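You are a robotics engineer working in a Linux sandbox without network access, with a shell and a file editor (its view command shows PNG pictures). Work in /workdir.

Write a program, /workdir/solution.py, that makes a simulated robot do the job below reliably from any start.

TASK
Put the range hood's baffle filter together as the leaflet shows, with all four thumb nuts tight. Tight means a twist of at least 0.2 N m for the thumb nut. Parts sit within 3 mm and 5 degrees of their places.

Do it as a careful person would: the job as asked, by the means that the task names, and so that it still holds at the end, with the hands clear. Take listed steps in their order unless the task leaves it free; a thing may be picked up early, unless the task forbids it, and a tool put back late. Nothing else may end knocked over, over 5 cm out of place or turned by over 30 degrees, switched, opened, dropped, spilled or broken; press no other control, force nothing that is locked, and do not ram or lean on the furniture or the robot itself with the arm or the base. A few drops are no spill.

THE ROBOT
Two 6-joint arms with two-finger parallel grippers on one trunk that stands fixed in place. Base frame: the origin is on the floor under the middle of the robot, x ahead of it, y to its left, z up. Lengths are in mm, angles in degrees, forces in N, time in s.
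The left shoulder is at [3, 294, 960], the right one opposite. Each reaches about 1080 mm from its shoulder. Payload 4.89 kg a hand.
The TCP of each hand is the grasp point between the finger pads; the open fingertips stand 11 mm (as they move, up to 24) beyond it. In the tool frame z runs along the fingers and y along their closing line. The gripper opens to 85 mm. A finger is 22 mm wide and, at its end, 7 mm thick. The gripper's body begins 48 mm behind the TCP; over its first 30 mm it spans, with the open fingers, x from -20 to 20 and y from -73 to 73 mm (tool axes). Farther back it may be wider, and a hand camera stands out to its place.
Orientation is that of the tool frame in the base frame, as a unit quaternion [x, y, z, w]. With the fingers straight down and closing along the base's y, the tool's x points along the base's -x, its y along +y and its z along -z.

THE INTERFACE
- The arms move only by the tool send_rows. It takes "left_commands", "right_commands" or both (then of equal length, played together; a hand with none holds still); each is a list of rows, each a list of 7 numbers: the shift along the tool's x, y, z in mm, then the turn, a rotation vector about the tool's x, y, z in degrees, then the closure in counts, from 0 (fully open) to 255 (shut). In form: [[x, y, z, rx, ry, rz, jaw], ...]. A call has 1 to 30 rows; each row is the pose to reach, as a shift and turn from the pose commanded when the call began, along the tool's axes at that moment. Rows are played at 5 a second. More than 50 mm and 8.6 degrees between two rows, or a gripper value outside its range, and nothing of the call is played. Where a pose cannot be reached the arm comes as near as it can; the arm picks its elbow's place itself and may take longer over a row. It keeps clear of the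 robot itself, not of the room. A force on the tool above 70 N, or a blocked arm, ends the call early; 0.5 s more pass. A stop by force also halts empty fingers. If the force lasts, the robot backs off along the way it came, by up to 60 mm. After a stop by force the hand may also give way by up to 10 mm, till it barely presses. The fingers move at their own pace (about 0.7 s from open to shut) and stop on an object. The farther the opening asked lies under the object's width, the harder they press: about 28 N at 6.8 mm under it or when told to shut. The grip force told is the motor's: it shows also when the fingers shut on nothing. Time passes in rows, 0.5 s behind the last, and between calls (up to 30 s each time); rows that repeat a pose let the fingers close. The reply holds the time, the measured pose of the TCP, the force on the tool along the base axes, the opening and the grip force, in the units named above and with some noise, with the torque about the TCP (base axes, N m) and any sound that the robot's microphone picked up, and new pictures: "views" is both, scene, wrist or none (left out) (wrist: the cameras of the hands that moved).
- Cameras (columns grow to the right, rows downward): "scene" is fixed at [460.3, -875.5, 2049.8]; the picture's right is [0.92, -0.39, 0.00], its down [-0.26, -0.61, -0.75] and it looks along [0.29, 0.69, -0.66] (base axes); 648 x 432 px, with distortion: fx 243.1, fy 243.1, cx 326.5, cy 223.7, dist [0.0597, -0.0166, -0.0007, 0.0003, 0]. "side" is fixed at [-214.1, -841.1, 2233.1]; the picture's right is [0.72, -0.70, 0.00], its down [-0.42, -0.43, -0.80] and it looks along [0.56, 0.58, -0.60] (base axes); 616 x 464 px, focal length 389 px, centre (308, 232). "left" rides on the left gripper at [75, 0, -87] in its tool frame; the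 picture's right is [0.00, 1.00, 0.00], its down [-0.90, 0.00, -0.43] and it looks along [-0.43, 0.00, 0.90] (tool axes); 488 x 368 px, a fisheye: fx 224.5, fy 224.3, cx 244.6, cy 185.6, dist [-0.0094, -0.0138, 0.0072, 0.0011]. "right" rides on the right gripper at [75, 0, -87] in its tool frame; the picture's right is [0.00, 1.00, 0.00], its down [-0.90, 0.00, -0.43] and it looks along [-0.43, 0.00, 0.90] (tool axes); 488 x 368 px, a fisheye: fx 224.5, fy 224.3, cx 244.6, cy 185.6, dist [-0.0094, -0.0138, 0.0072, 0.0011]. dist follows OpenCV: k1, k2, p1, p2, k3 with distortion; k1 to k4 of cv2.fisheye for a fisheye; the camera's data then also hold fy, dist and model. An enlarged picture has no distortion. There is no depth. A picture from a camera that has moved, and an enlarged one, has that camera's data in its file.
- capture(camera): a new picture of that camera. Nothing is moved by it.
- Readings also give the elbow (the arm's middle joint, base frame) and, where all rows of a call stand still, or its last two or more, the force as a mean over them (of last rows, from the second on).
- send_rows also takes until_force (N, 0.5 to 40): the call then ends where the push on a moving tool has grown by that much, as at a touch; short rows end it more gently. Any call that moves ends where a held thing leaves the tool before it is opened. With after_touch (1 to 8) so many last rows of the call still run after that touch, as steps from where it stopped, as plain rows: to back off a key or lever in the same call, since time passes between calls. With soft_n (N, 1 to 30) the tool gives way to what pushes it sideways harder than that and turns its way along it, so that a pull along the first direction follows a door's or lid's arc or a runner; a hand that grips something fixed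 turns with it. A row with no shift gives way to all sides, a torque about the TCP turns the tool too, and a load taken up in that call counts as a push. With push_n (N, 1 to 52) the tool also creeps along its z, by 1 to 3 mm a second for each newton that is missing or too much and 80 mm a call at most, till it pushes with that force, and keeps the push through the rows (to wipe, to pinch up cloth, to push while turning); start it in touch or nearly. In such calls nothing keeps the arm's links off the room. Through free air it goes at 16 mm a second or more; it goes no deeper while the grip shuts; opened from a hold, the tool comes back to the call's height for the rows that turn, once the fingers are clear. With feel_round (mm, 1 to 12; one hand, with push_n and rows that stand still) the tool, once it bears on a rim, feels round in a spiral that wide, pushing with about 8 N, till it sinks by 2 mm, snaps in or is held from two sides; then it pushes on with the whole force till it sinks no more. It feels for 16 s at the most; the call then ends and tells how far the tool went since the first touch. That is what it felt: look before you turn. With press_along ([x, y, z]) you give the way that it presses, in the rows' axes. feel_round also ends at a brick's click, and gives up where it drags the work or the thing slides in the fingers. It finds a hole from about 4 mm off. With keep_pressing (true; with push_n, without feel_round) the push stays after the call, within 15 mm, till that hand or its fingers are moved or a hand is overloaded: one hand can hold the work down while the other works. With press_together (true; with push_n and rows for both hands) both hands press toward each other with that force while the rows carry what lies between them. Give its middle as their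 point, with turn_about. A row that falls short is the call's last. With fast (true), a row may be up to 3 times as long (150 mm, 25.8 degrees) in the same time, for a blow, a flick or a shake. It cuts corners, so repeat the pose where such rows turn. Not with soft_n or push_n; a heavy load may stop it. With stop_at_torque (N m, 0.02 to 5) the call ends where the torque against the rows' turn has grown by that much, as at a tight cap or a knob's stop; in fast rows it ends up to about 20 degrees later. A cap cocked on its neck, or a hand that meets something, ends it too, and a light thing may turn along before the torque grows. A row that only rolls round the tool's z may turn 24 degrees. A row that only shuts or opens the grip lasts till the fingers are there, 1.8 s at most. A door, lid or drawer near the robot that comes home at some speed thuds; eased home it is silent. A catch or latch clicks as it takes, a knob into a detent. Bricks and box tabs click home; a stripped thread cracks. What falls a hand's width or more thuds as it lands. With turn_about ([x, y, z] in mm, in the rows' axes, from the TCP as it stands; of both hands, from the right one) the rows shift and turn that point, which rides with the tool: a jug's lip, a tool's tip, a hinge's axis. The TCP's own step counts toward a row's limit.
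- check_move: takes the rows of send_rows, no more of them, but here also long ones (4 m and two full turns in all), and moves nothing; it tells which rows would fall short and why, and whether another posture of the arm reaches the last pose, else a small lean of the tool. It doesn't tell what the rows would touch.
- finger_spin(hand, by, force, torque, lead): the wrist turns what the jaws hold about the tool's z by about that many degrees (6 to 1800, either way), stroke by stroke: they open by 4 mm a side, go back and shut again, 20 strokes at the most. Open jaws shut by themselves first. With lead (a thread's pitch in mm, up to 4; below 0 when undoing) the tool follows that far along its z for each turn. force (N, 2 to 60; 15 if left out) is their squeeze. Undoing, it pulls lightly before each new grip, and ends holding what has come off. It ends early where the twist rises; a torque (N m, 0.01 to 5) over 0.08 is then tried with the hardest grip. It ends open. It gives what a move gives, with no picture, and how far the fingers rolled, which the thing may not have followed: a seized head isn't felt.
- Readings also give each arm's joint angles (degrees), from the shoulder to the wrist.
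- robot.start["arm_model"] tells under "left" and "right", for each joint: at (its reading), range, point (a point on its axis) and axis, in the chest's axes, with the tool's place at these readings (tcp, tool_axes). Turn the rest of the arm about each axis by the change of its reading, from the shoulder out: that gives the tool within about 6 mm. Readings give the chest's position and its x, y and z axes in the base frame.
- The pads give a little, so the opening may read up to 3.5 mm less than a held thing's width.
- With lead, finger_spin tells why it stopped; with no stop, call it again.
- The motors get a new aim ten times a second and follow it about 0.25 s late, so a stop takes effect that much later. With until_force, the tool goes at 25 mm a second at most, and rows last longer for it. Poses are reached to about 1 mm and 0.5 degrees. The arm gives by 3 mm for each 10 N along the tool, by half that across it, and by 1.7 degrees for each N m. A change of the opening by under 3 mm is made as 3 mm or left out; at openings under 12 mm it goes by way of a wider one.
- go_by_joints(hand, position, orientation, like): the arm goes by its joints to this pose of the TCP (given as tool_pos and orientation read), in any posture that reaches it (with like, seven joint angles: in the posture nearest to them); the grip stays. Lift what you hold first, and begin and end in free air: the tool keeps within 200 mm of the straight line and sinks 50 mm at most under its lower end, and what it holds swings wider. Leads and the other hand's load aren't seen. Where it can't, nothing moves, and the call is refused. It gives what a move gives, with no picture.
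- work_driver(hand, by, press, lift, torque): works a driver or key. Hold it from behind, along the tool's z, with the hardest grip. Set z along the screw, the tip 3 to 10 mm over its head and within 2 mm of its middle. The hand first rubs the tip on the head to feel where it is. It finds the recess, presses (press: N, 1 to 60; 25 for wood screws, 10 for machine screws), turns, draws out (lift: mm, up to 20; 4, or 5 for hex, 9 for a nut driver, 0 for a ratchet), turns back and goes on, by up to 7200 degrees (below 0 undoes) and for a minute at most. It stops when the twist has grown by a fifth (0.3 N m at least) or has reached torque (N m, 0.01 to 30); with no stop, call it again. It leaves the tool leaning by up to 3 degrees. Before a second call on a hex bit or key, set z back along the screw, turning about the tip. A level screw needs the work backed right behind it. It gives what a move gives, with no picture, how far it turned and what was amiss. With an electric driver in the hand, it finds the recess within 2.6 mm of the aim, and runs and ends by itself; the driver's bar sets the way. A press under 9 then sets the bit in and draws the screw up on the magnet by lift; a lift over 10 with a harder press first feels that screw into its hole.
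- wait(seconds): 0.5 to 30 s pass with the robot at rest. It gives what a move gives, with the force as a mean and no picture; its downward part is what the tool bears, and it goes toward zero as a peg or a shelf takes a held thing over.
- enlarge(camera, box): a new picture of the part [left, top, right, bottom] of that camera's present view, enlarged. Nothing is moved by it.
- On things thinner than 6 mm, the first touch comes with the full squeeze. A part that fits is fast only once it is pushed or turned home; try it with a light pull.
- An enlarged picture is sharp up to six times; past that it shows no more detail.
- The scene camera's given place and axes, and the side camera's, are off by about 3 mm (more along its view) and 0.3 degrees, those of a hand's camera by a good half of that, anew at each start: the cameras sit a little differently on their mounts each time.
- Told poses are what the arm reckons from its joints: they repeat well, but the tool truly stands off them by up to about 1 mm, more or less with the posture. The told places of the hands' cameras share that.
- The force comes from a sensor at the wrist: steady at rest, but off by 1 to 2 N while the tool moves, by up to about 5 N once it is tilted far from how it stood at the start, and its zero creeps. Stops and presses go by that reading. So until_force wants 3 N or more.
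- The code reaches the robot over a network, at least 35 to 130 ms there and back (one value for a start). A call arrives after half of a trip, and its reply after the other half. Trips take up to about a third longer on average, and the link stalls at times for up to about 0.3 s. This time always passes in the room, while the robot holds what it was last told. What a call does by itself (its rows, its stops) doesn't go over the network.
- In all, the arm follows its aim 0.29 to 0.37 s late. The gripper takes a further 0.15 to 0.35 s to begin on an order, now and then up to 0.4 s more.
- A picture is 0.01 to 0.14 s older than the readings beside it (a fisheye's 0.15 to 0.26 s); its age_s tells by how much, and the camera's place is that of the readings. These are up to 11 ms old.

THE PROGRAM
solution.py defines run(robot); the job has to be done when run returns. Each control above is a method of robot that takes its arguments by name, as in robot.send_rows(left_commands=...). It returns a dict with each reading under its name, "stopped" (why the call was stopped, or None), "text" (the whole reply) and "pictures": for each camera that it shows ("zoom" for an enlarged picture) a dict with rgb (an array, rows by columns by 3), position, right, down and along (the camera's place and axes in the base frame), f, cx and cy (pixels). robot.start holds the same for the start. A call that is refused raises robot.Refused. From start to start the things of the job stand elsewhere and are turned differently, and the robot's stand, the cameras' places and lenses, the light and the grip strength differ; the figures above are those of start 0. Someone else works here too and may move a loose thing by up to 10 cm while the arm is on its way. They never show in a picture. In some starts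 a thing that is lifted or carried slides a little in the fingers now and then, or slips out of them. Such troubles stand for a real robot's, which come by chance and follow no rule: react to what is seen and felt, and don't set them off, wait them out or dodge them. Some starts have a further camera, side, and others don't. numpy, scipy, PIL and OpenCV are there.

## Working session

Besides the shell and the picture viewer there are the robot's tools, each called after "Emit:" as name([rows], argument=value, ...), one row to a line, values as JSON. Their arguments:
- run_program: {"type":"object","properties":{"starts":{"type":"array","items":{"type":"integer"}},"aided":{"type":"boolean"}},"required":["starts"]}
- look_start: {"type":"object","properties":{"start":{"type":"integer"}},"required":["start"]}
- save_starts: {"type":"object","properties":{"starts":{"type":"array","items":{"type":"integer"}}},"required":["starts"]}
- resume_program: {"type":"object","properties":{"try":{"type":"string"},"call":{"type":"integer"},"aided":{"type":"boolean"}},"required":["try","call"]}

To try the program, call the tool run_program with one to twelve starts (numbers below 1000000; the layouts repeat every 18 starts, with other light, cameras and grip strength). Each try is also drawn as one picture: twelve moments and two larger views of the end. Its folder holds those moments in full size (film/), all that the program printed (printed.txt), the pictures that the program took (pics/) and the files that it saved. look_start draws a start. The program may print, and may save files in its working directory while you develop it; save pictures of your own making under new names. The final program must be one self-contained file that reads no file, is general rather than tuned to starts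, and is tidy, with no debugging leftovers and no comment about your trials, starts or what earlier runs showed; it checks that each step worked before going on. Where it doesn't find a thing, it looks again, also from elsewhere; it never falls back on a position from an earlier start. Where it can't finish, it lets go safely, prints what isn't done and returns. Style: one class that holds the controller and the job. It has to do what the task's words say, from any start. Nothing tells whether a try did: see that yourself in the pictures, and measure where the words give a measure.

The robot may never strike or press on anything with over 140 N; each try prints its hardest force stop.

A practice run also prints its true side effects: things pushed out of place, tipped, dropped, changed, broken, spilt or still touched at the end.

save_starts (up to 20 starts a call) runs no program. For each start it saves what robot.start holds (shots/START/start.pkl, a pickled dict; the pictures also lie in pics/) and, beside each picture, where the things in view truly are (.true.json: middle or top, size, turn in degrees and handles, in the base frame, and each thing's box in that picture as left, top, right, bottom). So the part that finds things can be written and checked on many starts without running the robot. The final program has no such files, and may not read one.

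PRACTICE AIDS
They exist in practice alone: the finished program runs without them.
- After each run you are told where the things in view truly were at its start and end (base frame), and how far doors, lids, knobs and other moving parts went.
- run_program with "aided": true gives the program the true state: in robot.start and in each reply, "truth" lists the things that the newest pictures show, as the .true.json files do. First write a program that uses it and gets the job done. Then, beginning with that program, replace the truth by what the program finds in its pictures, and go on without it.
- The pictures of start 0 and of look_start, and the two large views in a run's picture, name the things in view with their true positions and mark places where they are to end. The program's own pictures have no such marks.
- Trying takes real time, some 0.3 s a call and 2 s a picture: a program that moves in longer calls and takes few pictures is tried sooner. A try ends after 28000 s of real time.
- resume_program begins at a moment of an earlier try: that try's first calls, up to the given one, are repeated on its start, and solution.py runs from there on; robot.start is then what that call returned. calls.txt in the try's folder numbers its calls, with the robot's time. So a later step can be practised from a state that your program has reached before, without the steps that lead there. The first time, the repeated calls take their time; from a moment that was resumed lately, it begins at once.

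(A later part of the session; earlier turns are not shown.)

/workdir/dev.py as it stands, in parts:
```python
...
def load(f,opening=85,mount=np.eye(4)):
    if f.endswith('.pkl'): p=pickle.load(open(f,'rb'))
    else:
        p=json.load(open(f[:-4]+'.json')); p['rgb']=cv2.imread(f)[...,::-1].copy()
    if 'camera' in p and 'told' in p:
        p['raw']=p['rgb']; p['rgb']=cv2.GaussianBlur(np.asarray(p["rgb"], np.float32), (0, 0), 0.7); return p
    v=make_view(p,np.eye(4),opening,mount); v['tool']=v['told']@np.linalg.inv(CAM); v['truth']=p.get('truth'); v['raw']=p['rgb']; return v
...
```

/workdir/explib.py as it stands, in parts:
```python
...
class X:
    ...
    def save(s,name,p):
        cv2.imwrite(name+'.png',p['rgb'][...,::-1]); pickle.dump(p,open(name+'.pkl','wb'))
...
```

Emit:
run_program(starts=[212,213,214,215,216,217,3110,4121,5132,6143,7154,8165])

```text
start 212: the program ran to its end; ended at 1400 s after 530 calls; force stops 0; side effects: none; picture: runs/040_start212/film.png
truly, at the start (base frame, mm): filter frame middle [840.0, -190.0, 763.0], turned -80.0 degrees; grease trough middle [685.0, -1.0, 747.0], turned -95.0 degrees; grease trough middle [678.0, 66.0, 747.0], turned -92.0 degrees; grease trough middle [685.0, 191.0, 747.0], turned -86.0 degrees; grease trough middle [934.0, 148.0, 747.0], turned -70.0 degrees; grease trough middle [878.0, -1.0, 747.0], turned -93.0 degrees; baffle cover middle [689.0, -379.0, 747.0], turned -92.0 degrees; baffle cover middle [709.0, -486.0, 747.0], turned 137.0 degrees; baffle cover middle [897.0, -376.0, 747.0], turned -91.0 degrees; baffle cover middle [961.0, -456.0, 747.0], turned -67.0 degrees; clamp bar middle [649.0, -187.0, 744.0], turned -95.0 degrees; clamp bar middle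 [701.0, -176.0, 744.0], turned -88.0 degrees; thumb nut middle [848.0, -580.0, 748.0], turned 87.0 degrees; thumb nut middle [827.0, -497.0, 748.0], turned -53.0 degrees; thumb nut middle [746.0, -591.0, 748.0], turned 10.0 degrees; thumb nut middle [902.0, -564.0, 748.0], turned -143.0 degrees
truly, at the end (base frame, mm): filter frame middle [837.0, -190.0, 763.0], turned -79.0 degrees; grease trough middle [854.0, -281.0, 752.0], turned -79.0 degrees; grease trough middle [846.0, -236.0, 752.0], turned -79.0 degrees; grease trough middle [828.0, -145.0, 752.0], turned -79.0 degrees; grease trough middle [820.0, -100.0, 752.0], turned -79.0 degrees; grease trough middle [837.0, -191.0, 752.0], turned -79.0 degrees; baffle cover middle [842.0, -212.0, 759.0], turned -79.0 degrees; baffle cover middle [849.0, -258.0, 759.0], turned 101.0 degrees; baffle cover middle [825.0, -122.0, 759.0], turned -79.0 degrees; baffle cover middle [833.0, -168.0, 759.0], turned -79.0 degrees; clamp bar middle [904.0, -177.0, 771.0], turned -79.0 degrees; clamp bar middle [770.0, -203.0, 771.0], turned -79.0 degrees; thumb nut middle [748.0, -83.0, 783.0], turned 64.0 degrees; thumb nut middle [882.0, -57.0, 783.0], turned -77.0 degrees; thumb nut middle [793.0, -323.0, 783.0], turned -12.0 degrees; thumb nut middle [927.0, -298.0, 783.0], turned -106.0 degrees
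A thumb nut is on its seat, tightened to 0.36 N m.
A thumb nut is on its seat, tightened to 0.42 N m.
A thumb nut is on its seat, tightened to 0.36 N m.
A thumb nut is on its seat, tightened to 0.42 N m.
The filter is put together, and all four nuts are tight.

start 213: the program ran to its end; ended at 1453 s after 521 calls; force stops 0; side effects: none; picture: runs/040_start213/film.png
truly, at the start (base frame, mm): filter frame middle [820.0, -181.0, 763.0], turned -92.0 degrees; grease trough middle [684.0, -8.0, 747.0], turned -89.0 degrees; grease trough middle [719.0, 150.0, 747.0], turned -162.0 degrees; grease trough middle [935.0, 168.0, 747.0], turned 98.0 degrees; grease trough middle [890.0, -5.0, 747.0], turned -88.0 degrees; grease trough middle [954.0, 62.0, 747.0], turned -100.0 degrees; baffle cover middle [720.0, -385.0, 747.0], turned -92.0 degrees; baffle cover middle [679.0, -446.0, 747.0], turned -94.0 degrees; baffle cover middle [671.0, -521.0, 747.0], turned -76.0 degrees; baffle cover middle [856.0, -485.0, 747.0], turned -85.0 degrees; clamp bar middle [632.0, -198.0, 744.0], turned -86.0 degrees; clamp bar middle [694.0, -203.0, 744.0], turned -90.0 degrees; thumb nut middle [758.0, -594.0, 748.0], turned -135.0 degrees; thumb nut middle [937.0, -543.0, 748.0], turned -178.0 degrees; thumb nut middle [693.0, -593.0, 748.0], turned 83.0 degrees; thumb nut middle [921.0, -403.0, 748.0], turned 122.0 degrees
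truly, at the end (base frame, mm): filter frame middle [816.0, -180.0, 763.0], turned -93.0 degrees; grease trough middle [811.0, -273.0, 752.0], turned -93.0 degrees; grease trough middle [815.0, -180.0, 752.0], turned -92.0 degrees; grease trough middle [820.0, -88.0, 752.0], turned 87.0 degrees; grease trough middle [814.0, -226.0, 752.0], turned -93.0 degrees; grease trough middle [818.0, -134.0, 752.0], turned -92.0 degrees; baffle cover middle [819.0, -110.0, 759.0], turned -93.0 degrees; baffle cover middle [816.0, -156.0, 759.0], turned -93.0 degrees; baffle cover middle [812.0, -248.0, 759.0], turned -93.0 degrees; baffle cover middle [814.0, -202.0, 759.0], turned -93.0 degrees; clamp bar middle [883.0, -183.0, 771.0], turned -93.0 degrees; clamp bar middle [748.0, -176.0, 771.0], turned -93.0 degrees; thumb nut middle [754.0, -55.0, 783.0], turned -170.0 degrees; thumb nut middle [742.0, -299.0, 783.0], turned 144.0 degrees; thumb nut middle [878.0, -306.0, 783.0], turned 45.0 degrees; thumb nut middle [890.0, -61.0, 783.0], turned 87.0 degrees
A thumb nut is on its seat, tightened to 0.36 N m.
A thumb nut is on its seat, tightened to 0.3 N m.
A thumb nut is on its seat, tightened to 0.36 N m.
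A thumb nut is on its seat, tightened to 0.36 N m.
The filter is put together, and all four nuts are tight.

start 214: the program ran to its end; ended at 1376 s after 518 calls; force stops 0; side effects: none; picture: runs/040_start214/film.png
truly, at the start (base frame, mm): filter frame middle [820.0, -194.0, 763.0], turned -99.0 degrees; grease trough middle [686.0, -7.0, 747.0], turned -93.0 degrees; grease trough middle [719.0, 54.0, 747.0], turned -91.0 degrees; grease trough middle [782.0, 169.0, 747.0], turned 54.0 degrees; grease trough middle [895.0, -6.0, 747.0], turned -88.0 degrees; grease trough middle [901.0, 71.0, 747.0], turned -90.0 degrees; baffle cover middle [700.0, -394.0, 747.0], turned -94.0 degrees; baffle cover middle [762.0, -498.0, 747.0], turned -93.0 degrees; baffle cover middle [962.0, -384.0, 747.0], turned -93.0 degrees; baffle cover middle [682.0, -588.0, 747.0], turned 86.0 degrees; clamp bar middle [628.0, -200.0, 744.0], turned -93.0 degrees; clamp bar middle [685.0, -191.0, 744.0], turned -92.0 degrees; thumb nut middle [946.0, -596.0, 748.0], turned -95.0 degrees; thumb nut middle [996.0, -444.0, 748.0], turned 105.0 degrees; thumb nut middle [895.0, -526.0, 748.0], turned -41.0 degrees; thumb nut middle [655.0, -479.0, 748.0], turned -175.0 degrees
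truly, at the end (base frame, mm): filter frame middle [811.0, -193.0, 763.0], turned -98.0 degrees; grease trough middle [800.0, -284.0, 752.0], turned -98.0 degrees; grease trough middle [805.0, -240.0, 752.0], turned -98.0 degrees; grease trough middle [825.0, -103.0, 752.0], turned 82.0 degrees; grease trough middle [811.0, -193.0, 752.0], turned -98.0 degrees; grease trough middle [817.0, -148.0, 752.0], turned -98.0 degrees; baffle cover middle [822.0, -125.0, 759.0], turned -98.0 degrees; baffle cover middle [808.0, -215.0, 759.0], turned -98.0 degrees; baffle cover middle [815.0, -170.0, 759.0], turned -98.0 degrees; baffle cover middle [803.0, -262.0, 759.0], turned 82.0 degrees; clamp bar middle [879.0, -202.0, 771.0], turned -98.0 degrees; clamp bar middle [743.0, -185.0, 771.0], turned -98.0 degrees; thumb nut middle [761.0, -63.0, 783.0], turned -32.0 degrees; thumb nut middle [862.0, -324.0, 783.0], turned 77.0 degrees; thumb nut middle [727.0, -305.0, 783.0], turned -68.0 degrees; thumb nut middle [896.0, -82.0, 783.0], turned 158.0 degrees
A thumb nut is on its seat, tightened to 0.42 N m.
A thumb nut is on its seat, tightened to 0.42 N m.
A thumb nut is on its seat, tightened to 0.42 N m.
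A thumb nut is on its seat, tightened to 0.42 N m.
The filter is put together, and all four nuts are tight.

start 215: the program ran to its end; ended at 1374 s after 512 calls; force stops 0; side effects: none; picture: runs/040_start215/film.png
truly, at the start (base frame, mm): filter frame middle [825.0, -192.0, 763.0], turned -88.0 degrees; grease trough middle [715.0, -14.0, 747.0], turned -89.0 degrees; grease trough middle [714.0, 64.0, 747.0], turned -91.0 degrees; grease trough middle [741.0, 170.0, 747.0], turned 124.0 degrees; grease trough middle [904.0, 17.0, 747.0], turned -95.0 degrees; grease trough middle [929.0, 116.0, 747.0], turned 76.0 degrees; baffle cover middle [618.0, -264.0, 747.0], turned 173.0 degrees; baffle cover middle [684.0, -466.0, 747.0], turned 14.0 degrees; baffle cover middle [861.0, -412.0, 747.0], turned 76.0 degrees; baffle cover middle [996.0, -520.0, 747.0], turned 118.0 degrees; clamp bar middle [602.0, -26.0, 744.0], turned 93.0 degrees; clamp bar middle [679.0, -186.0, 744.0], turned -87.0 degrees; thumb nut middle [705.0, -587.0, 748.0], turned -82.0 degrees; thumb nut middle [790.0, -587.0, 748.0], turned 115.0 degrees; thumb nut middle [773.0, -508.0, 748.0], turned -3.0 degrees; thumb nut middle [881.0, -484.0, 748.0], turned -56.0 degrees
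truly, at the end (base frame, mm): filter frame middle [822.0, -193.0, 763.0], turned -88.0 degrees; grease trough middle [825.0, -285.0, 752.0], turned -88.0 degrees; grease trough middle [823.0, -238.0, 752.0], turned -88.0 degrees; grease trough middle [822.0, -192.0, 752.0], turned 92.0 degrees; grease trough middle [820.0, -147.0, 752.0], turned -88.0 degrees; grease trough middle [820.0, -101.0, 752.0], turned 91.0 degrees; baffle cover middle [821.0, -169.0, 759.0], turned 92.0 degrees; baffle cover middle [823.0, -215.0, 759.0], turned 92.0 degrees; baffle cover middle [820.0, -124.0, 759.0], turned 92.0 degrees; baffle cover middle [824.0, -261.0, 759.0], turned 92.0 degrees; clamp bar middle [890.0, -191.0, 771.0], turned 92.0 degrees; clamp bar middle [754.0, -194.0, 771.0], turned -88.0 degrees; thumb nut middle [751.0, -72.0, 783.0], turned -113.0 degrees; thumb nut middle [894.0, -313.0, 783.0], turned 84.0 degrees; thumb nut middle [758.0, -317.0, 783.0], turned -35.0 degrees; thumb nut middle [887.0, -68.0, 783.0], turned -104.0 degrees
A thumb nut is on its seat, tightened to 0.36 N m.
A thumb nut is on its seat, tightened to 0.36 N m.
A thumb nut is on its seat, tightened to 0.36 N m.
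A thumb nut is on its seat, tightened to 0.36 N m.
The filter is put together, and all four nuts are tight.

start 216: the program ran to its end; ended at 1373 s after 514 calls; force stops 0; side effects: none; picture: runs/040_start216/film.png
truly, at the start (base frame, mm): filter frame middle [856.0, -182.0, 763.0], turned 95.0 degrees; grease trough middle [698.0, -3.0, 747.0], turned -93.0 degrees; grease trough middle [710.0, 62.0, 747.0], turned -92.0 degrees; grease trough middle [720.0, 152.0, 747.0], turned -116.0 degrees; grease trough middle [883.0, 4.0, 747.0], turned -82.0 degrees; grease trough middle [858.0, 134.0, 747.0], turned 165.0 degrees; baffle cover middle [738.0, -364.0, 747.0], turned -91.0 degrees; baffle cover middle [694.0, -428.0, 747.0], turned -85.0 degrees; baffle cover middle [785.0, -562.0, 747.0], turned -81.0 degrees; baffle cover middle [887.0, -428.0, 747.0], turned -95.0 degrees; clamp bar middle [622.0, -185.0, 744.0], turned -89.0 degrees; clamp bar middle [701.0, -177.0, 744.0], turned -83.0 degrees; thumb nut middle [710.0, -487.0, 748.0], turned 149.0 degrees; thumb nut middle [645.0, -546.0, 748.0], turned -91.0 degrees; thumb nut middle [956.0, -596.0, 748.0], turned 23.0 degrees; thumb nut middle [949.0, -513.0, 748.0], turned -76.0 degrees
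truly, at the end (base frame, mm): filter frame middle [839.0, -186.0, 763.0], turned 100.0 degrees; grease trough middle [855.0, -276.0, 752.0], turned -80.0 degrees; grease trough middle [847.0, -231.0, 752.0], turned -80.0 degrees; grease trough middle [832.0, -140.0, 752.0], turned -80.0 degrees; grease trough middle [838.0, -186.0, 752.0], turned -80.0 degrees; grease trough middle [824.0, -95.0, 752.0], turned 100.0 degrees; baffle cover middle [828.0, -118.0, 759.0], turned -80.0 degrees; baffle cover middle [843.0, -207.0, 759.0], turned -80.0 degrees; baffle cover middle [850.0, -253.0, 759.0], turned -80.0 degrees; baffle cover middle [835.0, -162.0, 759.0], turned -80.0 degrees; clamp bar middle [906.0, -174.0, 771.0], turned -80.0 degrees; clamp bar middle [771.0, -198.0, 771.0], turned -80.0 degrees; thumb nut middle [885.0, -53.0, 783.0], turned 126.0 degrees; thumb nut middle [751.0, -77.0, 783.0], turned -115.0 degrees; thumb nut middle [927.0, -295.0, 783.0], turned 15.0 degrees; thumb nut middle [793.0, -318.0, 783.0], turned -99.0 degrees
A thumb nut is on its seat, tightened to 0.42 N m.
A thumb nut is on its seat, tightened to 0.36 N m.
A thumb nut is on its seat, tightened to 0.42 N m.
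A thumb nut is on its seat, tightened to 0.36 N m.
The filter is put together, and all four nuts are tight.

start 217: the program ran to its end; ended at 1445 s after 537 calls; force stops 0; side effects: none; picture: runs/040_start217/film.png
truly, at the start (base frame, mm): filter frame middle [812.0, -198.0, 763.0], turned -91.0 degrees; grease trough middle [735.0, 6.0, 747.0], turned -91.0 degrees; grease trough middle [714.0, 101.0, 747.0], turned -101.0 degrees; grease trough middle [677.0, 180.0, 747.0], turned -84.0 degrees; grease trough middle [906.0, 176.0, 747.0], turned -75.0 degrees; grease trough middle [905.0, 82.0, 747.0], turned -95.0 degrees; baffle cover middle [694.0, -386.0, 747.0], turned -88.0 degrees; baffle cover middle [753.0, -477.0, 747.0], turned -115.0 degrees; baffle cover middle [908.0, -382.0, 747.0], turned -82.0 degrees; baffle cover middle [920.0, -593.0, 747.0], turned 91.0 degrees; clamp bar middle [606.0, -98.0, 744.0], turned 88.0 degrees; clamp bar middle [693.0, -183.0, 744.0], turned -90.0 degrees; thumb nut middle [713.0, -560.0, 748.0], turned -18.0 degrees; thumb nut middle [649.0, -296.0, 748.0], turned -14.0 degrees; thumb nut middle [1047.0, -470.0, 748.0], turned 70.0 degrees; thumb nut middle [641.0, -575.0, 748.0], turned -21.0 degrees
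truly, at the end (base frame, mm): filter frame middle [809.0, -198.0, 763.0], turned -91.0 degrees; grease trough middle [807.0, -290.0, 752.0], turned -91.0 degrees; grease trough middle [808.0, -245.0, 752.0], turned -91.0 degrees; grease trough middle [808.0, -198.0, 752.0], turned -91.0 degrees; grease trough middle [810.0, -106.0, 752.0], turned -91.0 degrees; grease trough middle [809.0, -152.0, 752.0], turned -91.0 degrees; baffle cover middle [810.0, -130.0, 759.0], turned -91.0 degrees; baffle cover middle [808.0, -175.0, 759.0], turned -91.0 degrees; baffle cover middle [806.0, -267.0, 759.0], turned -91.0 degrees; baffle cover middle [807.0, -220.0, 759.0], turned 89.0 degrees; clamp bar middle [876.0, -199.0, 771.0], turned 89.0 degrees; clamp bar middle [741.0, -197.0, 771.0], turned -91.0 degrees; thumb nut middle [738.0, -319.0, 783.0], turned -53.0 degrees; thumb nut middle [879.0, -77.0, 783.0], turned -50.0 degrees; thumb nut middle [874.0, -322.0, 783.0], turned 38.0 degrees; thumb nut middle [743.0, -74.0, 783.0], turned -54.0 degrees
A thumb nut is on its seat, tightened to 0.36 N m.
A thumb nut is on its seat, tightened to 0.3 N m.
A thumb nut is on its seat, tightened to 0.36 N m.
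A thumb nut is on its seat, tightened to 0.36 N m.
The filter is put together, and all four nuts are tight.

start 3110: the program ran to its end; ended at 1317 s after 500 calls; force stops 0; side effects: none; picture: runs/040_start3110/film.png
truly, at the start (base frame, mm): filter frame middle [840.0, -190.0, 763.0], turned -80.0 degrees; grease trough middle [685.0, -1.0, 747.0], turned -95.0 degrees; grease trough middle [678.0, 66.0, 747.0], turned -92.0 degrees; grease trough middle [685.0, 191.0, 747.0], turned -86.0 degrees; grease trough middle [934.0, 148.0, 747.0], turned -70.0 degrees; grease trough middle [878.0, 0.0, 747.0], turned -93.0 degrees; baffle cover middle [689.0, -379.0, 747.0], turned -92.0 degrees; baffle cover middle [709.0, -485.0, 747.0], turned 137.0 degrees; baffle cover middle [897.0, -376.0, 747.0], turned -91.0 degrees; baffle cover middle [961.0, -455.0, 747.0], turned -67.0 degrees; clamp bar middle [649.0, -186.0, 744.0], turned -95.0 degrees; clamp bar middle [701.0, -175.0, 744.0], turned -88.0 degrees; thumb nut middle [848.0, -579.0, 748.0], turned 87.0 degrees; thumb nut middle [827.0, -497.0, 748.0], turned -53.0 degrees; thumb nut middle [746.0, -590.0, 748.0], turned 10.0 degrees; thumb nut middle [902.0, -564.0, 748.0], turned -143.0 degrees
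truly, at the end (base frame, mm): filter frame middle [837.0, -190.0, 763.0], turned -80.0 degrees; grease trough middle [853.0, -281.0, 752.0], turned -80.0 degrees; grease trough middle [845.0, -236.0, 752.0], turned -80.0 degrees; grease trough middle [829.0, -144.0, 752.0], turned -80.0 degrees; grease trough middle [821.0, -99.0, 752.0], turned -80.0 degrees; grease trough middle [837.0, -189.0, 752.0], turned -80.0 degrees; baffle cover middle [832.0, -167.0, 759.0], turned -80.0 degrees; baffle cover middle [848.0, -258.0, 759.0], turned 100.0 degrees; baffle cover middle [825.0, -121.0, 759.0], turned -80.0 degrees; baffle cover middle [840.0, -212.0, 759.0], turned -80.0 degrees; clamp bar middle [904.0, -179.0, 771.0], turned -80.0 degrees; clamp bar middle [770.0, -202.0, 771.0], turned -80.0 degrees; thumb nut middle [749.0, -81.0, 783.0], turned 64.0 degrees; thumb nut middle [883.0, -58.0, 783.0], turned -77.0 degrees; thumb nut middle [791.0, -322.0, 783.0], turned -16.0 degrees; thumb nut middle [925.0, -299.0, 783.0], turned -167.0 degrees
A thumb nut is on its seat, tightened to 0.42 N m.
A thumb nut is on its seat, tightened to 0.42 N m.
A thumb nut is on its seat, tightened to 0.42 N m.
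A thumb nut is on its seat, tightened to 0.42 N m.
The filter is put together, and all four nuts are tight.

start 4121: the program ran to its end; ended at 1346 s after 501 calls; force stops 0; side effects: none; picture: runs/040_start4121/film.png
truly, at the start (base frame, mm): filter frame middle [825.0, -193.0, 763.0], turned -88.0 degrees; grease trough middle [715.0, -14.0, 747.0], turned -89.0 degrees; grease trough middle [714.0, 63.0, 747.0], turned -91.0 degrees; grease trough middle [741.0, 170.0, 747.0], turned 124.0 degrees; grease trough middle [904.0, 17.0, 747.0], turned -95.0 degrees; grease trough middle [929.0, 116.0, 747.0], turned 76.0 degrees; baffle cover middle [618.0, -264.0, 747.0], turned 173.0 degrees; baffle cover middle [684.0, -466.0, 747.0], turned 14.0 degrees; baffle cover middle [861.0, -412.0, 747.0], turned 76.0 degrees; baffle cover middle [996.0, -520.0, 747.0], turned 118.0 degrees; clamp bar middle [602.0, -26.0, 744.0], turned 93.0 degrees; clamp bar middle [679.0, -186.0, 744.0], turned -87.0 degrees; thumb nut middle [705.0, -587.0, 748.0], turned -82.0 degrees; thumb nut middle [790.0, -587.0, 748.0], turned 115.0 degrees; thumb nut middle [773.0, -508.0, 748.0], turned -3.0 degrees; thumb nut middle [881.0, -484.0, 748.0], turned -56.0 degrees
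truly, at the end (base frame, mm): filter frame middle [820.0, -192.0, 763.0], turned -88.0 degrees; grease trough middle [824.0, -285.0, 752.0], turned -88.0 degrees; grease trough middle [822.0, -239.0, 752.0], turned -88.0 degrees; grease trough middle [820.0, -193.0, 752.0], turned 92.0 degrees; grease trough middle [818.0, -147.0, 752.0], turned -88.0 degrees; grease trough middle [817.0, -100.0, 752.0], turned 92.0 degrees; baffle cover middle [821.0, -214.0, 759.0], turned 92.0 degrees; baffle cover middle [820.0, -169.0, 759.0], turned 92.0 degrees; baffle cover middle [818.0, -122.0, 759.0], turned 92.0 degrees; baffle cover middle [823.0, -261.0, 759.0], turned 92.0 degrees; clamp bar middle [888.0, -189.0, 771.0], turned 93.0 degrees; clamp bar middle [753.0, -194.0, 771.0], turned -88.0 degrees; thumb nut middle [893.0, -312.0, 783.0], turned -113.0 degrees; thumb nut middle [748.0, -72.0, 783.0], turned 83.0 degrees; thumb nut middle [757.0, -317.0, 783.0], turned -36.0 degrees; thumb nut middle [884.0, -67.0, 783.0], turned -88.0 degrees
A thumb nut is on its seat, tightened to 0.42 N m.
A thumb nut is on its seat, tightened to 0.42 N m.
A thumb nut is on its seat, tightened to 0.42 N m.
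A thumb nut is on its seat, tightened to 0.42 N m.
The filter is put together, and all four nuts are tight.

start 5132: the program ran to its end; ended at 1717 s after 614 calls; force stops 0; side effects: none; picture: runs/040_start5132/film.png
truly, at the start (base frame, mm): filter frame middle [886.0, -241.0, 763.0], turned -95.0 degrees; grease trough middle [773.0, -62.0, 747.0], turned -88.0 degrees; grease trough middle [750.0, 40.0, 747.0], turned -107.0 degrees; grease trough middle [858.0, 139.0, 747.0], turned 90.0 degrees; grease trough middle [941.0, -25.0, 747.0], turned -92.0 degrees; grease trough middle [1008.0, 59.0, 747.0], turned 91.0 degrees; baffle cover middle [760.0, -425.0, 747.0], turned -91.0 degrees; baffle cover middle [743.0, -509.0, 747.0], turned -88.0 degrees; baffle cover middle [962.0, -423.0, 747.0], turned -89.0 degrees; baffle cover middle [885.0, -564.0, 747.0], turned -172.0 degrees; clamp bar middle [699.0, -251.0, 744.0], turned -96.0 degrees; clamp bar middle [747.0, -247.0, 744.0], turned -90.0 degrees; thumb nut middle [997.0, -628.0, 748.0], turned 80.0 degrees; thumb nut middle [706.0, -620.0, 748.0], turned -163.0 degrees; thumb nut middle [717.0, -570.0, 748.0], turned -101.0 degrees; thumb nut middle [810.0, -566.0, 748.0], turned -171.0 degrees
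truly, at the end (base frame, mm): filter frame middle [855.0, -246.0, 763.0], turned -84.0 degrees; grease trough middle [865.0, -337.0, 752.0], turned -83.0 degrees; grease trough middle [860.0, -292.0, 752.0], turned -84.0 degrees; grease trough middle [851.0, -200.0, 752.0], turned 96.0 degrees; grease trough middle [854.0, -246.0, 752.0], turned -84.0 degrees; grease trough middle [845.0, -154.0, 752.0], turned 96.0 degrees; baffle cover middle [848.0, -177.0, 759.0], turned -84.0 degrees; baffle cover middle [853.0, -222.0, 759.0], turned -84.0 degrees; baffle cover middle [861.0, -314.0, 759.0], turned -84.0 degrees; baffle cover middle [857.0, -269.0, 759.0], turned -84.0 degrees; clamp bar middle [922.0, -239.0, 771.0], turned -84.0 degrees; clamp bar middle [786.0, -254.0, 771.0], turned -84.0 degrees; thumb nut middle [935.0, -360.0, 783.0], turned 54.0 degrees; thumb nut middle [774.0, -131.0, 783.0], turned 170.0 degrees; thumb nut middle [800.0, -375.0, 783.0], turned -133.0 degrees; thumb nut middle [909.0, -117.0, 783.0], turned 165.0 degrees
A thumb nut is on its seat, tightened to 0.3 N m.
A nut is not where it should be; looking for it.
A thumb nut is on its seat, tightened to 0.36 N m.
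A nut is not where it should be; looking for it.
A thumb nut is on its seat, tightened to 0.3 N m.
A thumb nut is on its seat, tightened to 0.36 N m.
The filter is put together, and all four nuts are tight.

start 6143: the program ran to its end; ended at 1447 s after 538 calls; force stops 0; side effects: none; picture: runs/040_start6143/film.png
truly, at the start (base frame, mm): filter frame middle [847.0, -175.0, 763.0], turned -89.0 degrees; grease trough middle [724.0, -2.0, 747.0], turned -87.0 degrees; grease trough middle [710.0, 62.0, 747.0], turned -92.0 degrees; grease trough middle [704.0, 133.0, 747.0], turned -98.0 degrees; grease trough middle [959.0, 98.0, 747.0], turned -179.0 degrees; grease trough middle [865.0, 110.0, 747.0], turned 24.0 degrees; baffle cover middle [776.0, -377.0, 747.0], turned -89.0 degrees; baffle cover middle [780.0, -454.0, 747.0], turned -88.0 degrees; baffle cover middle [805.0, -529.0, 747.0], turned 85.0 degrees; baffle cover middle [993.0, -497.0, 747.0], turned 58.0 degrees; clamp bar middle [620.0, -198.0, 744.0], turned -90.0 degrees; clamp bar middle [692.0, -204.0, 744.0], turned -100.0 degrees; thumb nut middle [667.0, -409.0, 748.0], turned 170.0 degrees; thumb nut middle [974.0, -378.0, 748.0], turned -93.0 degrees; thumb nut middle [642.0, -526.0, 748.0], turned -37.0 degrees; thumb nut middle [819.0, -590.0, 748.0], turned 7.0 degrees
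truly, at the end (base frame, mm): filter frame middle [821.0, -178.0, 763.0], turned -86.0 degrees; grease trough middle [828.0, -270.0, 752.0], turned -86.0 degrees; grease trough middle [825.0, -223.0, 752.0], turned -86.0 degrees; grease trough middle [821.0, -178.0, 752.0], turned -86.0 degrees; grease trough middle [815.0, -86.0, 752.0], turned 94.0 degrees; grease trough middle [819.0, -132.0, 752.0], turned 94.0 degrees; baffle cover middle [817.0, -109.0, 759.0], turned -86.0 degrees; baffle cover middle [820.0, -154.0, 759.0], turned -86.0 degrees; baffle cover middle [823.0, -200.0, 759.0], turned 94.0 degrees; baffle cover middle [826.0, -246.0, 759.0], turned 94.0 degrees; clamp bar middle [889.0, -173.0, 771.0], turned -86.0 degrees; clamp bar middle [752.0, -183.0, 771.0], turned -86.0 degrees; thumb nut middle [761.0, -305.0, 783.0], turned 141.0 degrees; thumb nut middle [880.0, -51.0, 783.0], turned -113.0 degrees; thumb nut middle [897.0, -295.0, 783.0], turned -67.0 degrees; thumb nut middle [745.0, -60.0, 783.0], turned -23.0 degrees
A thumb nut is on its seat, tightened to 0.36 N m.
A thumb nut is on its seat, tightened to 0.42 N m.
A thumb nut is on its seat, tightened to 0.36 N m.
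A thumb nut is on its seat, tightened to 0.42 N m.
The filter is put together, and all four nuts are tight.

start 7154: the program ran to its end; ended at 1439 s after 518 calls; force stops 0; side effects: none; picture: runs/040_start7154/film.png
truly, at the start (base frame, mm): filter frame middle [817.0, -149.0, 763.0], turned -91.0 degrees; grease trough middle [683.0, 47.0, 747.0], turned -98.0 degrees; grease trough middle [710.0, 112.0, 747.0], turned -92.0 degrees; grease trough middle [889.0, 178.0, 747.0], turned 78.0 degrees; grease trough middle [861.0, 36.0, 747.0], turned -84.0 degrees; grease trough middle [890.0, 105.0, 747.0], turned -93.0 degrees; baffle cover middle [719.0, -322.0, 747.0], turned -89.0 degrees; baffle cover middle [748.0, -426.0, 747.0], turned -100.0 degrees; baffle cover middle [915.0, -333.0, 747.0], turned -94.0 degrees; baffle cover middle [974.0, -418.0, 747.0], turned -103.0 degrees; clamp bar middle [638.0, -133.0, 744.0], turned -87.0 degrees; clamp bar middle [701.0, -143.0, 744.0], turned -88.0 degrees; thumb nut middle [636.0, -397.0, 748.0], turned 88.0 degrees; thumb nut middle [735.0, -506.0, 748.0], turned 124.0 degrees; thumb nut middle [792.0, -535.0, 748.0], turned -55.0 degrees; thumb nut middle [861.0, -497.0, 748.0], turned -96.0 degrees
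truly, at the end (base frame, mm): filter frame middle [803.0, -153.0, 763.0], turned -91.0 degrees; grease trough middle [802.0, -244.0, 752.0], turned -91.0 degrees; grease trough middle [802.0, -153.0, 752.0], turned -91.0 degrees; grease trough middle [806.0, -61.0, 752.0], turned 89.0 degrees; grease trough middle [801.0, -198.0, 752.0], turned -91.0 degrees; grease trough middle [804.0, -107.0, 752.0], turned -91.0 degrees; baffle cover middle [804.0, -129.0, 759.0], turned -91.0 degrees; baffle cover middle [802.0, -175.0, 759.0], turned -91.0 degrees; baffle cover middle [805.0, -84.0, 759.0], turned -91.0 degrees; baffle cover middle [802.0, -221.0, 759.0], turned -91.0 degrees; clamp bar middle [734.0, -152.0, 771.0], turned -91.0 degrees; clamp bar middle [871.0, -154.0, 771.0], turned -91.0 degrees; thumb nut middle [873.0, -32.0, 783.0], turned 53.0 degrees; thumb nut middle [732.0, -274.0, 783.0], turned 89.0 degrees; thumb nut middle [868.0, -277.0, 783.0], turned -91.0 degrees; thumb nut middle [737.0, -29.0, 783.0], turned -101.0 degrees
A thumb nut is on its seat, tightened to 0.42 N m.
A thumb nut is on its seat, tightened to 0.42 N m.
A thumb nut is on its seat, tightened to 0.42 N m.
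A thumb nut is on its seat, tightened to 0.42 N m.
The filter is put together, and all four nuts are tight.

start 8165: the program ran to its end; ended at 1462 s after 523 calls; force stops 0; side effects: none; picture: runs/040_start8165/film.png
truly, at the start (base frame, mm): filter frame middle [804.0, -193.0, 763.0], turned -85.0 degrees; grease trough middle [696.0, -4.0, 747.0], turned -88.0 degrees; grease trough middle [740.0, 89.0, 747.0], turned -96.0 degrees; grease trough middle [742.0, 182.0, 747.0], turned -104.0 degrees; grease trough middle [893.0, -7.0, 747.0], turned -93.0 degrees; grease trough middle [979.0, 127.0, 747.0], turned 106.0 degrees; baffle cover middle [710.0, -375.0, 747.0], turned -91.0 degrees; baffle cover middle [759.0, -486.0, 747.0], turned -84.0 degrees; baffle cover middle [898.0, -382.0, 747.0], turned -97.0 degrees; baffle cover middle [950.0, -507.0, 747.0], turned 85.0 degrees; clamp bar middle [654.0, -194.0, 744.0], turned -92.0 degrees; clamp bar middle [601.0, -232.0, 744.0], turned -93.0 degrees; thumb nut middle [634.0, -434.0, 748.0], turned -112.0 degrees; thumb nut middle [853.0, -586.0, 748.0], turned -25.0 degrees; thumb nut middle [729.0, -564.0, 748.0], turned 75.0 degrees; thumb nut middle [1069.0, -565.0, 748.0], turned 76.0 degrees
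truly, at the end (base frame, mm): filter frame middle [801.0, -192.0, 763.0], turned -85.0 degrees; grease trough middle [809.0, -283.0, 752.0], turned -85.0 degrees; grease trough middle [804.0, -239.0, 752.0], turned -85.0 degrees; grease trough middle [797.0, -147.0, 752.0], turned -85.0 degrees; grease trough middle [800.0, -193.0, 752.0], turned -85.0 degrees; grease trough middle [793.0, -101.0, 752.0], turned 95.0 degrees; baffle cover middle [795.0, -123.0, 759.0], turned -85.0 degrees; baffle cover middle [802.0, -214.0, 759.0], turned -85.0 degrees; baffle cover middle [798.0, -168.0, 759.0], turned -85.0 degrees; baffle cover middle [806.0, -260.0, 759.0], turned 95.0 degrees; clamp bar middle [733.0, -198.0, 771.0], turned -85.0 degrees; clamp bar middle [869.0, -186.0, 771.0], turned -85.0 degrees; thumb nut middle [858.0, -64.0, 783.0], turned -139.0 degrees; thumb nut middle [722.0, -76.0, 783.0], turned -24.0 degrees; thumb nut middle [744.0, -320.0, 783.0], turned 45.0 degrees; thumb nut middle [879.0, -308.0, 783.0], turned 76.0 degrees
A thumb nut is on its seat, tightened to 0.42 N m.
A thumb nut is on its seat, tightened to 0.42 N m.
A thumb nut is on its seat, tightened to 0.42 N m.
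A nut is not where it should be; looking for it.
A thumb nut is on its seat, tightened to 0.42 N m.
The filter is put together, and all four nuts are tight.
```

```bash
cd /workdir && head -5 runs/040_start5132/calls.txt && grep -v "send_rows$" runs/040_start5132/calls.txt | head; ls runs/040_start5132/pics | wc -l; ls runs/040_start5132/pics | tail -8; cat runs/040_start5132/pics/$(ls runs/040_start5132/pics | grep json | tail -1)
```

```text
1 2.9 s send_rows
2 5.6 s send_rows
3 11.6 s send_rows
4 18.3 s send_rows
5 25.9 s send_rows
294
622_right.json
622_right.png
623_right.json
623_right.png
624_right.json
624_right.png
678_right.json
678_right.png
{"position": [759.5, -253.1, 966.7], "right": [-0.1037, 0.9947, 0.0012], "down": [0.8975, 0.093, 0.4311], "along": [0.4286, 0.0458, -0.9023], "f": 224.5, "cx": 244.6, "cy": 185.6, "fy": 224.3, "dist": [-0.0094, -0.0138, 0.0072, 0.0011], "model": "fisheye", "age_s": 0.214}
```

```bash
cd /workdir && python3 - <<'EOF'
s=open('chk.py').read()
a=s.index('R={'); b=s.index('S=[')
new='''R={
212:"837 -190 -79;854 -281 -79,846 -236 -79,828 -145 -79,820 -100 -79,837 -191 -79;842 -212 -79,849 -258 101,825 -122 -79,833 -168 -79;904 -177 -79,770 -203 -79;748 -83,882 -57,793 -323,927 -298",
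213:"816 -180 -93;811 -273 -93,815 -180 -92,820 -88 87,814 -226 -93,818 -134 -92;819 -110 -93,816 -156 -93,812 -248 -93,814 -202 -93;883 -183 -93,748 -176 -93;754 -55,742 -299,878 -306,890 -61",
214:"811 -193 -98;800 -284 -98,805 -240 -98,825 -103 82,811 -193 -98,817 -148 -98;822 -125 -98,808 -215 -98,815 -170 -98,803 -262 82;879 -202 -98,743 -185 -98;761 -63,862 -324,727 -305,896 -82",
215:"822 -193 -88;825 -285 -88,823 -238 -88,822 -192 92,820 -147 -88,820 -101 91;821 -169 92,823 -215 92,820 -124 92,824 -261 92;890 -191 92,754 -194 -88;751 -72,894 -313,758 -317,887 -68",
216:"839 -186 100;855 -276 -80,847 -231 -80,832 -140 -80,838 -186 -80,824 -95 100;828 -118 -80,843 -207 -80,850 -253 -80,835 -162 -80;906 -174 -80,771 -198 -80;885 -53,751 -77,927 -295,793 -318",
217:"809 -198 -91;807 -290 -91,808 -245 -91,808 -198 -91,810 -106 -91,809 -152 -91;810 -130 -91,808 -175 -91,806 -267 -91,807 -220 89;876 -199 89,741 -197 -91;738 -319,879 -77,874 -322,743 -74",
3110:"837 -190 -80;853 -281 -80,845 -236 -80,829 -144 -80,821 -99 -80,837 -189 -80;832 -167 -80,848 -258 100,825 -121 -80,840 -212 -80;904 -179 -80,770 -202 -80;749 -81,883 -58,791 -322,925 -299",
4121:"820 -192 -88;824 -285 -88,822 -239 -88,820 -193 92,818 -147 -88,817 -100 92;821 -214 92,820 -169 92,818 -122 92,823 -261 92;888 -189 93,753 -194 -88;893 -312,748 -72,757 -317,884 -67",
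5132:"855 -246 -84;865 -337 -83,860 -292 -84,851 -200 96,854 -246 -84,845 -154 96;848 -177 -84,853 -222 -84,861 -314 -84,857 -269 -84;922 -239 -84,786 -254 -84;935 -360,774 -131,800 -375,909 -117",
6143:"821 -178 -86;828 -270 -86,825 -223 -86,821 -178 -86,815 -86 94,819 -132 94;817 -109 -86,820 -154 -86,823 -200 94,826 -246 94;889 -173 -86,752 -183 -86;761 -305,880 -51,897 -295,745 -60",
7154:"803 -153 -91;802 -244 -91,802 -153 -91,806 -61 89,801 -198 -91,804 -107 -91;804 -129 -91,802 -175 -91,805 -84 -91,802 -221 -91;734 -152 -91,871 -154 -91;873 -32,732 -274,868 -277,737 -29",
8165:"801 -192 -85;809 -283 -85,804 -239 -85,797 -147 -85,800 -193 -85,793 -101 95;795 -123 -85,802 -214 -85,798 -168 -85,806 -260 95;733 -198 -85,869 -186 -85;858 -64,722 -76,744 -320,879 -308"}
'''
open('chk2.py','w').write(s[:a]+new+s[b:])
EOF
python3 chk2.py | sed 's/np.float64//g'
```

```text
212 worst mm (trough, cover, bar, nut) [(1.0), (1.2), (0.3), (1.9)] worst deg 0.0
213 worst mm (trough, cover, bar, nut) [(1.1), (1.6), (1.1), (1.5)] worst deg 1.0
214 worst mm (trough, cover, bar, nut) [(1.8), (1.7), (1.6), (1.4)] worst deg 0.0
215 worst mm (trough, cover, bar, nut) [(1.2), (1.0), (1.4), (1.4)] worst deg 1.0
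216 worst mm (trough, cover, bar, nut) [(1.2), (1.7), (1.1), (1.0)] worst deg 0.0
217 worst mm (trough, cover, bar, nut) [(1.0), (1.9), (1.0), (1.2)] worst deg 0.0
3110 worst mm (trough, cover, bar, nut) [(1.0), (1.2), (0.8), (1.0)] worst deg 0.0
4121 worst mm (trough, cover, bar, nut) [(1.3), (1.1), (1.0), (0.9)] worst deg 1.0
5132 worst mm (trough, cover, bar, nut) [(1.0), (1.4), (1.6), (1.3)] worst deg 1.0
6143 worst mm (trough, cover, bar, nut) [(1.2), (1.2), (1.2), (1.0)] worst deg 0.0
7154 worst mm (trough, cover, bar, nut) [(1.6), (1.2), (1.0), (1.2)] worst deg 0.0
8165 worst mm (trough, cover, bar, nut) [(1.5), (1.5), (0.3), (0.8)] worst deg 0.0
```

```bash
cd /workdir && cat > inc.py <<'EOF'
import json,glob,sys,numpy as np
from PIL import Image, ImageDraw
rows=[]
for run in sys.argv[1:]:
    fs=sorted(glob.glob(f'runs/{run}/pics/*_right.json'))
    J=[json.load(open(f)) for f in fs]
    yaw=[np.degrees(np.arctan2(-j['right'][0],j['right'][1])) for j in J]
    for i in range(len(J)-2):
        if abs(yaw[i]-95)<2 and abs(yaw[i+1])<2 and abs(yaw[i+2]+95)<2:
            print(run,fs[i].split('/')[-1],[ (f.split('/')[-1][:3],j['position']) for f,j in zip(fs[i-4:i+2],J[i-4:i+2])])
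            rows.append((run,[fs[k].replace('.json','.png') for k in (i-3,i-2,i-1,i+1)]))
W,H=400,302
im=Image.new('RGB',(W*4,H*len(rows)))
for r,(run,ps) in enumerate(rows):
    for c,p in enumerate(ps):
        a=Image.open(p).convert('RGB').resize((W,H)); ImageDraw.Draw(a).text((3,3),run[4:]+' '+p.split('/')[-1][:3],fill=(255,255,0)); im.paste(a,(c*W,r*H))
im.save('v/inc.png')
EOF
python3 inc.py 039_start204 039_start211 040_start5132 040_start8165
```

```text
039_start204 122_right.json [('114', [789.7, 45.5, 950.3]), ('117', [800.3, 46.5, 861.0]), ('119', [800.9, 46.4, 839.6]), ('120', [797.5, 43.9, 903.6]), ('122', [851.8, -71.6, 996.0]), ('124', [757.9, 27.5, 996.7])]
039_start204 294_right.json [('287', [743.0, -269.2, 951.6]), ('289', [744.0, -270.3, 874.4]), ('291', [744.3, -270.2, 853.0]), ('292', [743.8, -270.4, 916.8]), ('294', [743.5, -244.3, 996.3]), ('295', [640.0, -149.1, 996.4])]
039_start211 182_right.json [('174', [786.4, -377.5, 951.3]), ('177', [787.1, -378.4, 877.7]), ('179', [786.3, -377.4, 855.5]), ('180', [786.6, -378.2, 919.1]), ('182', [869.7, -466.1, 997.2]), ('183', [766.2, -372.2, 997.2])]
040_start5132 403_right.json [('397', [717.0, -645.5, 876.2]), ('399', [717.5, -644.9, 854.5]), ('400', [717.4, -645.1, 918.9]), ('401', [761.2, -547.9, 918.2]), ('403', [751.0, -603.7, 996.9]), ('404', [648.8, -509.3, 997.4])]
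040_start5132 508_right.json [('501', [706.6, -696.4, 951.2]), ('503', [705.9, -695.1, 875.6]), ('505', [705.6, -693.9, 854.1]), ('506', [705.5, -693.7, 917.8]), ('508', [714.1, -714.2, 996.8]), ('509', [609.9, -619.6, 996.6])]
040_start8165 520_right.json [('514', [957.6, -639.8, 877.2]), ('516', [957.9, -640.0, 854.8]), ('517', [958.0, -640.2, 918.7]), ('518', [811.0, -497.8, 918.1]), ('520', [838.0, -546.8, 998.0]), ('522', [734.5, -452.1, 997.5])]
```

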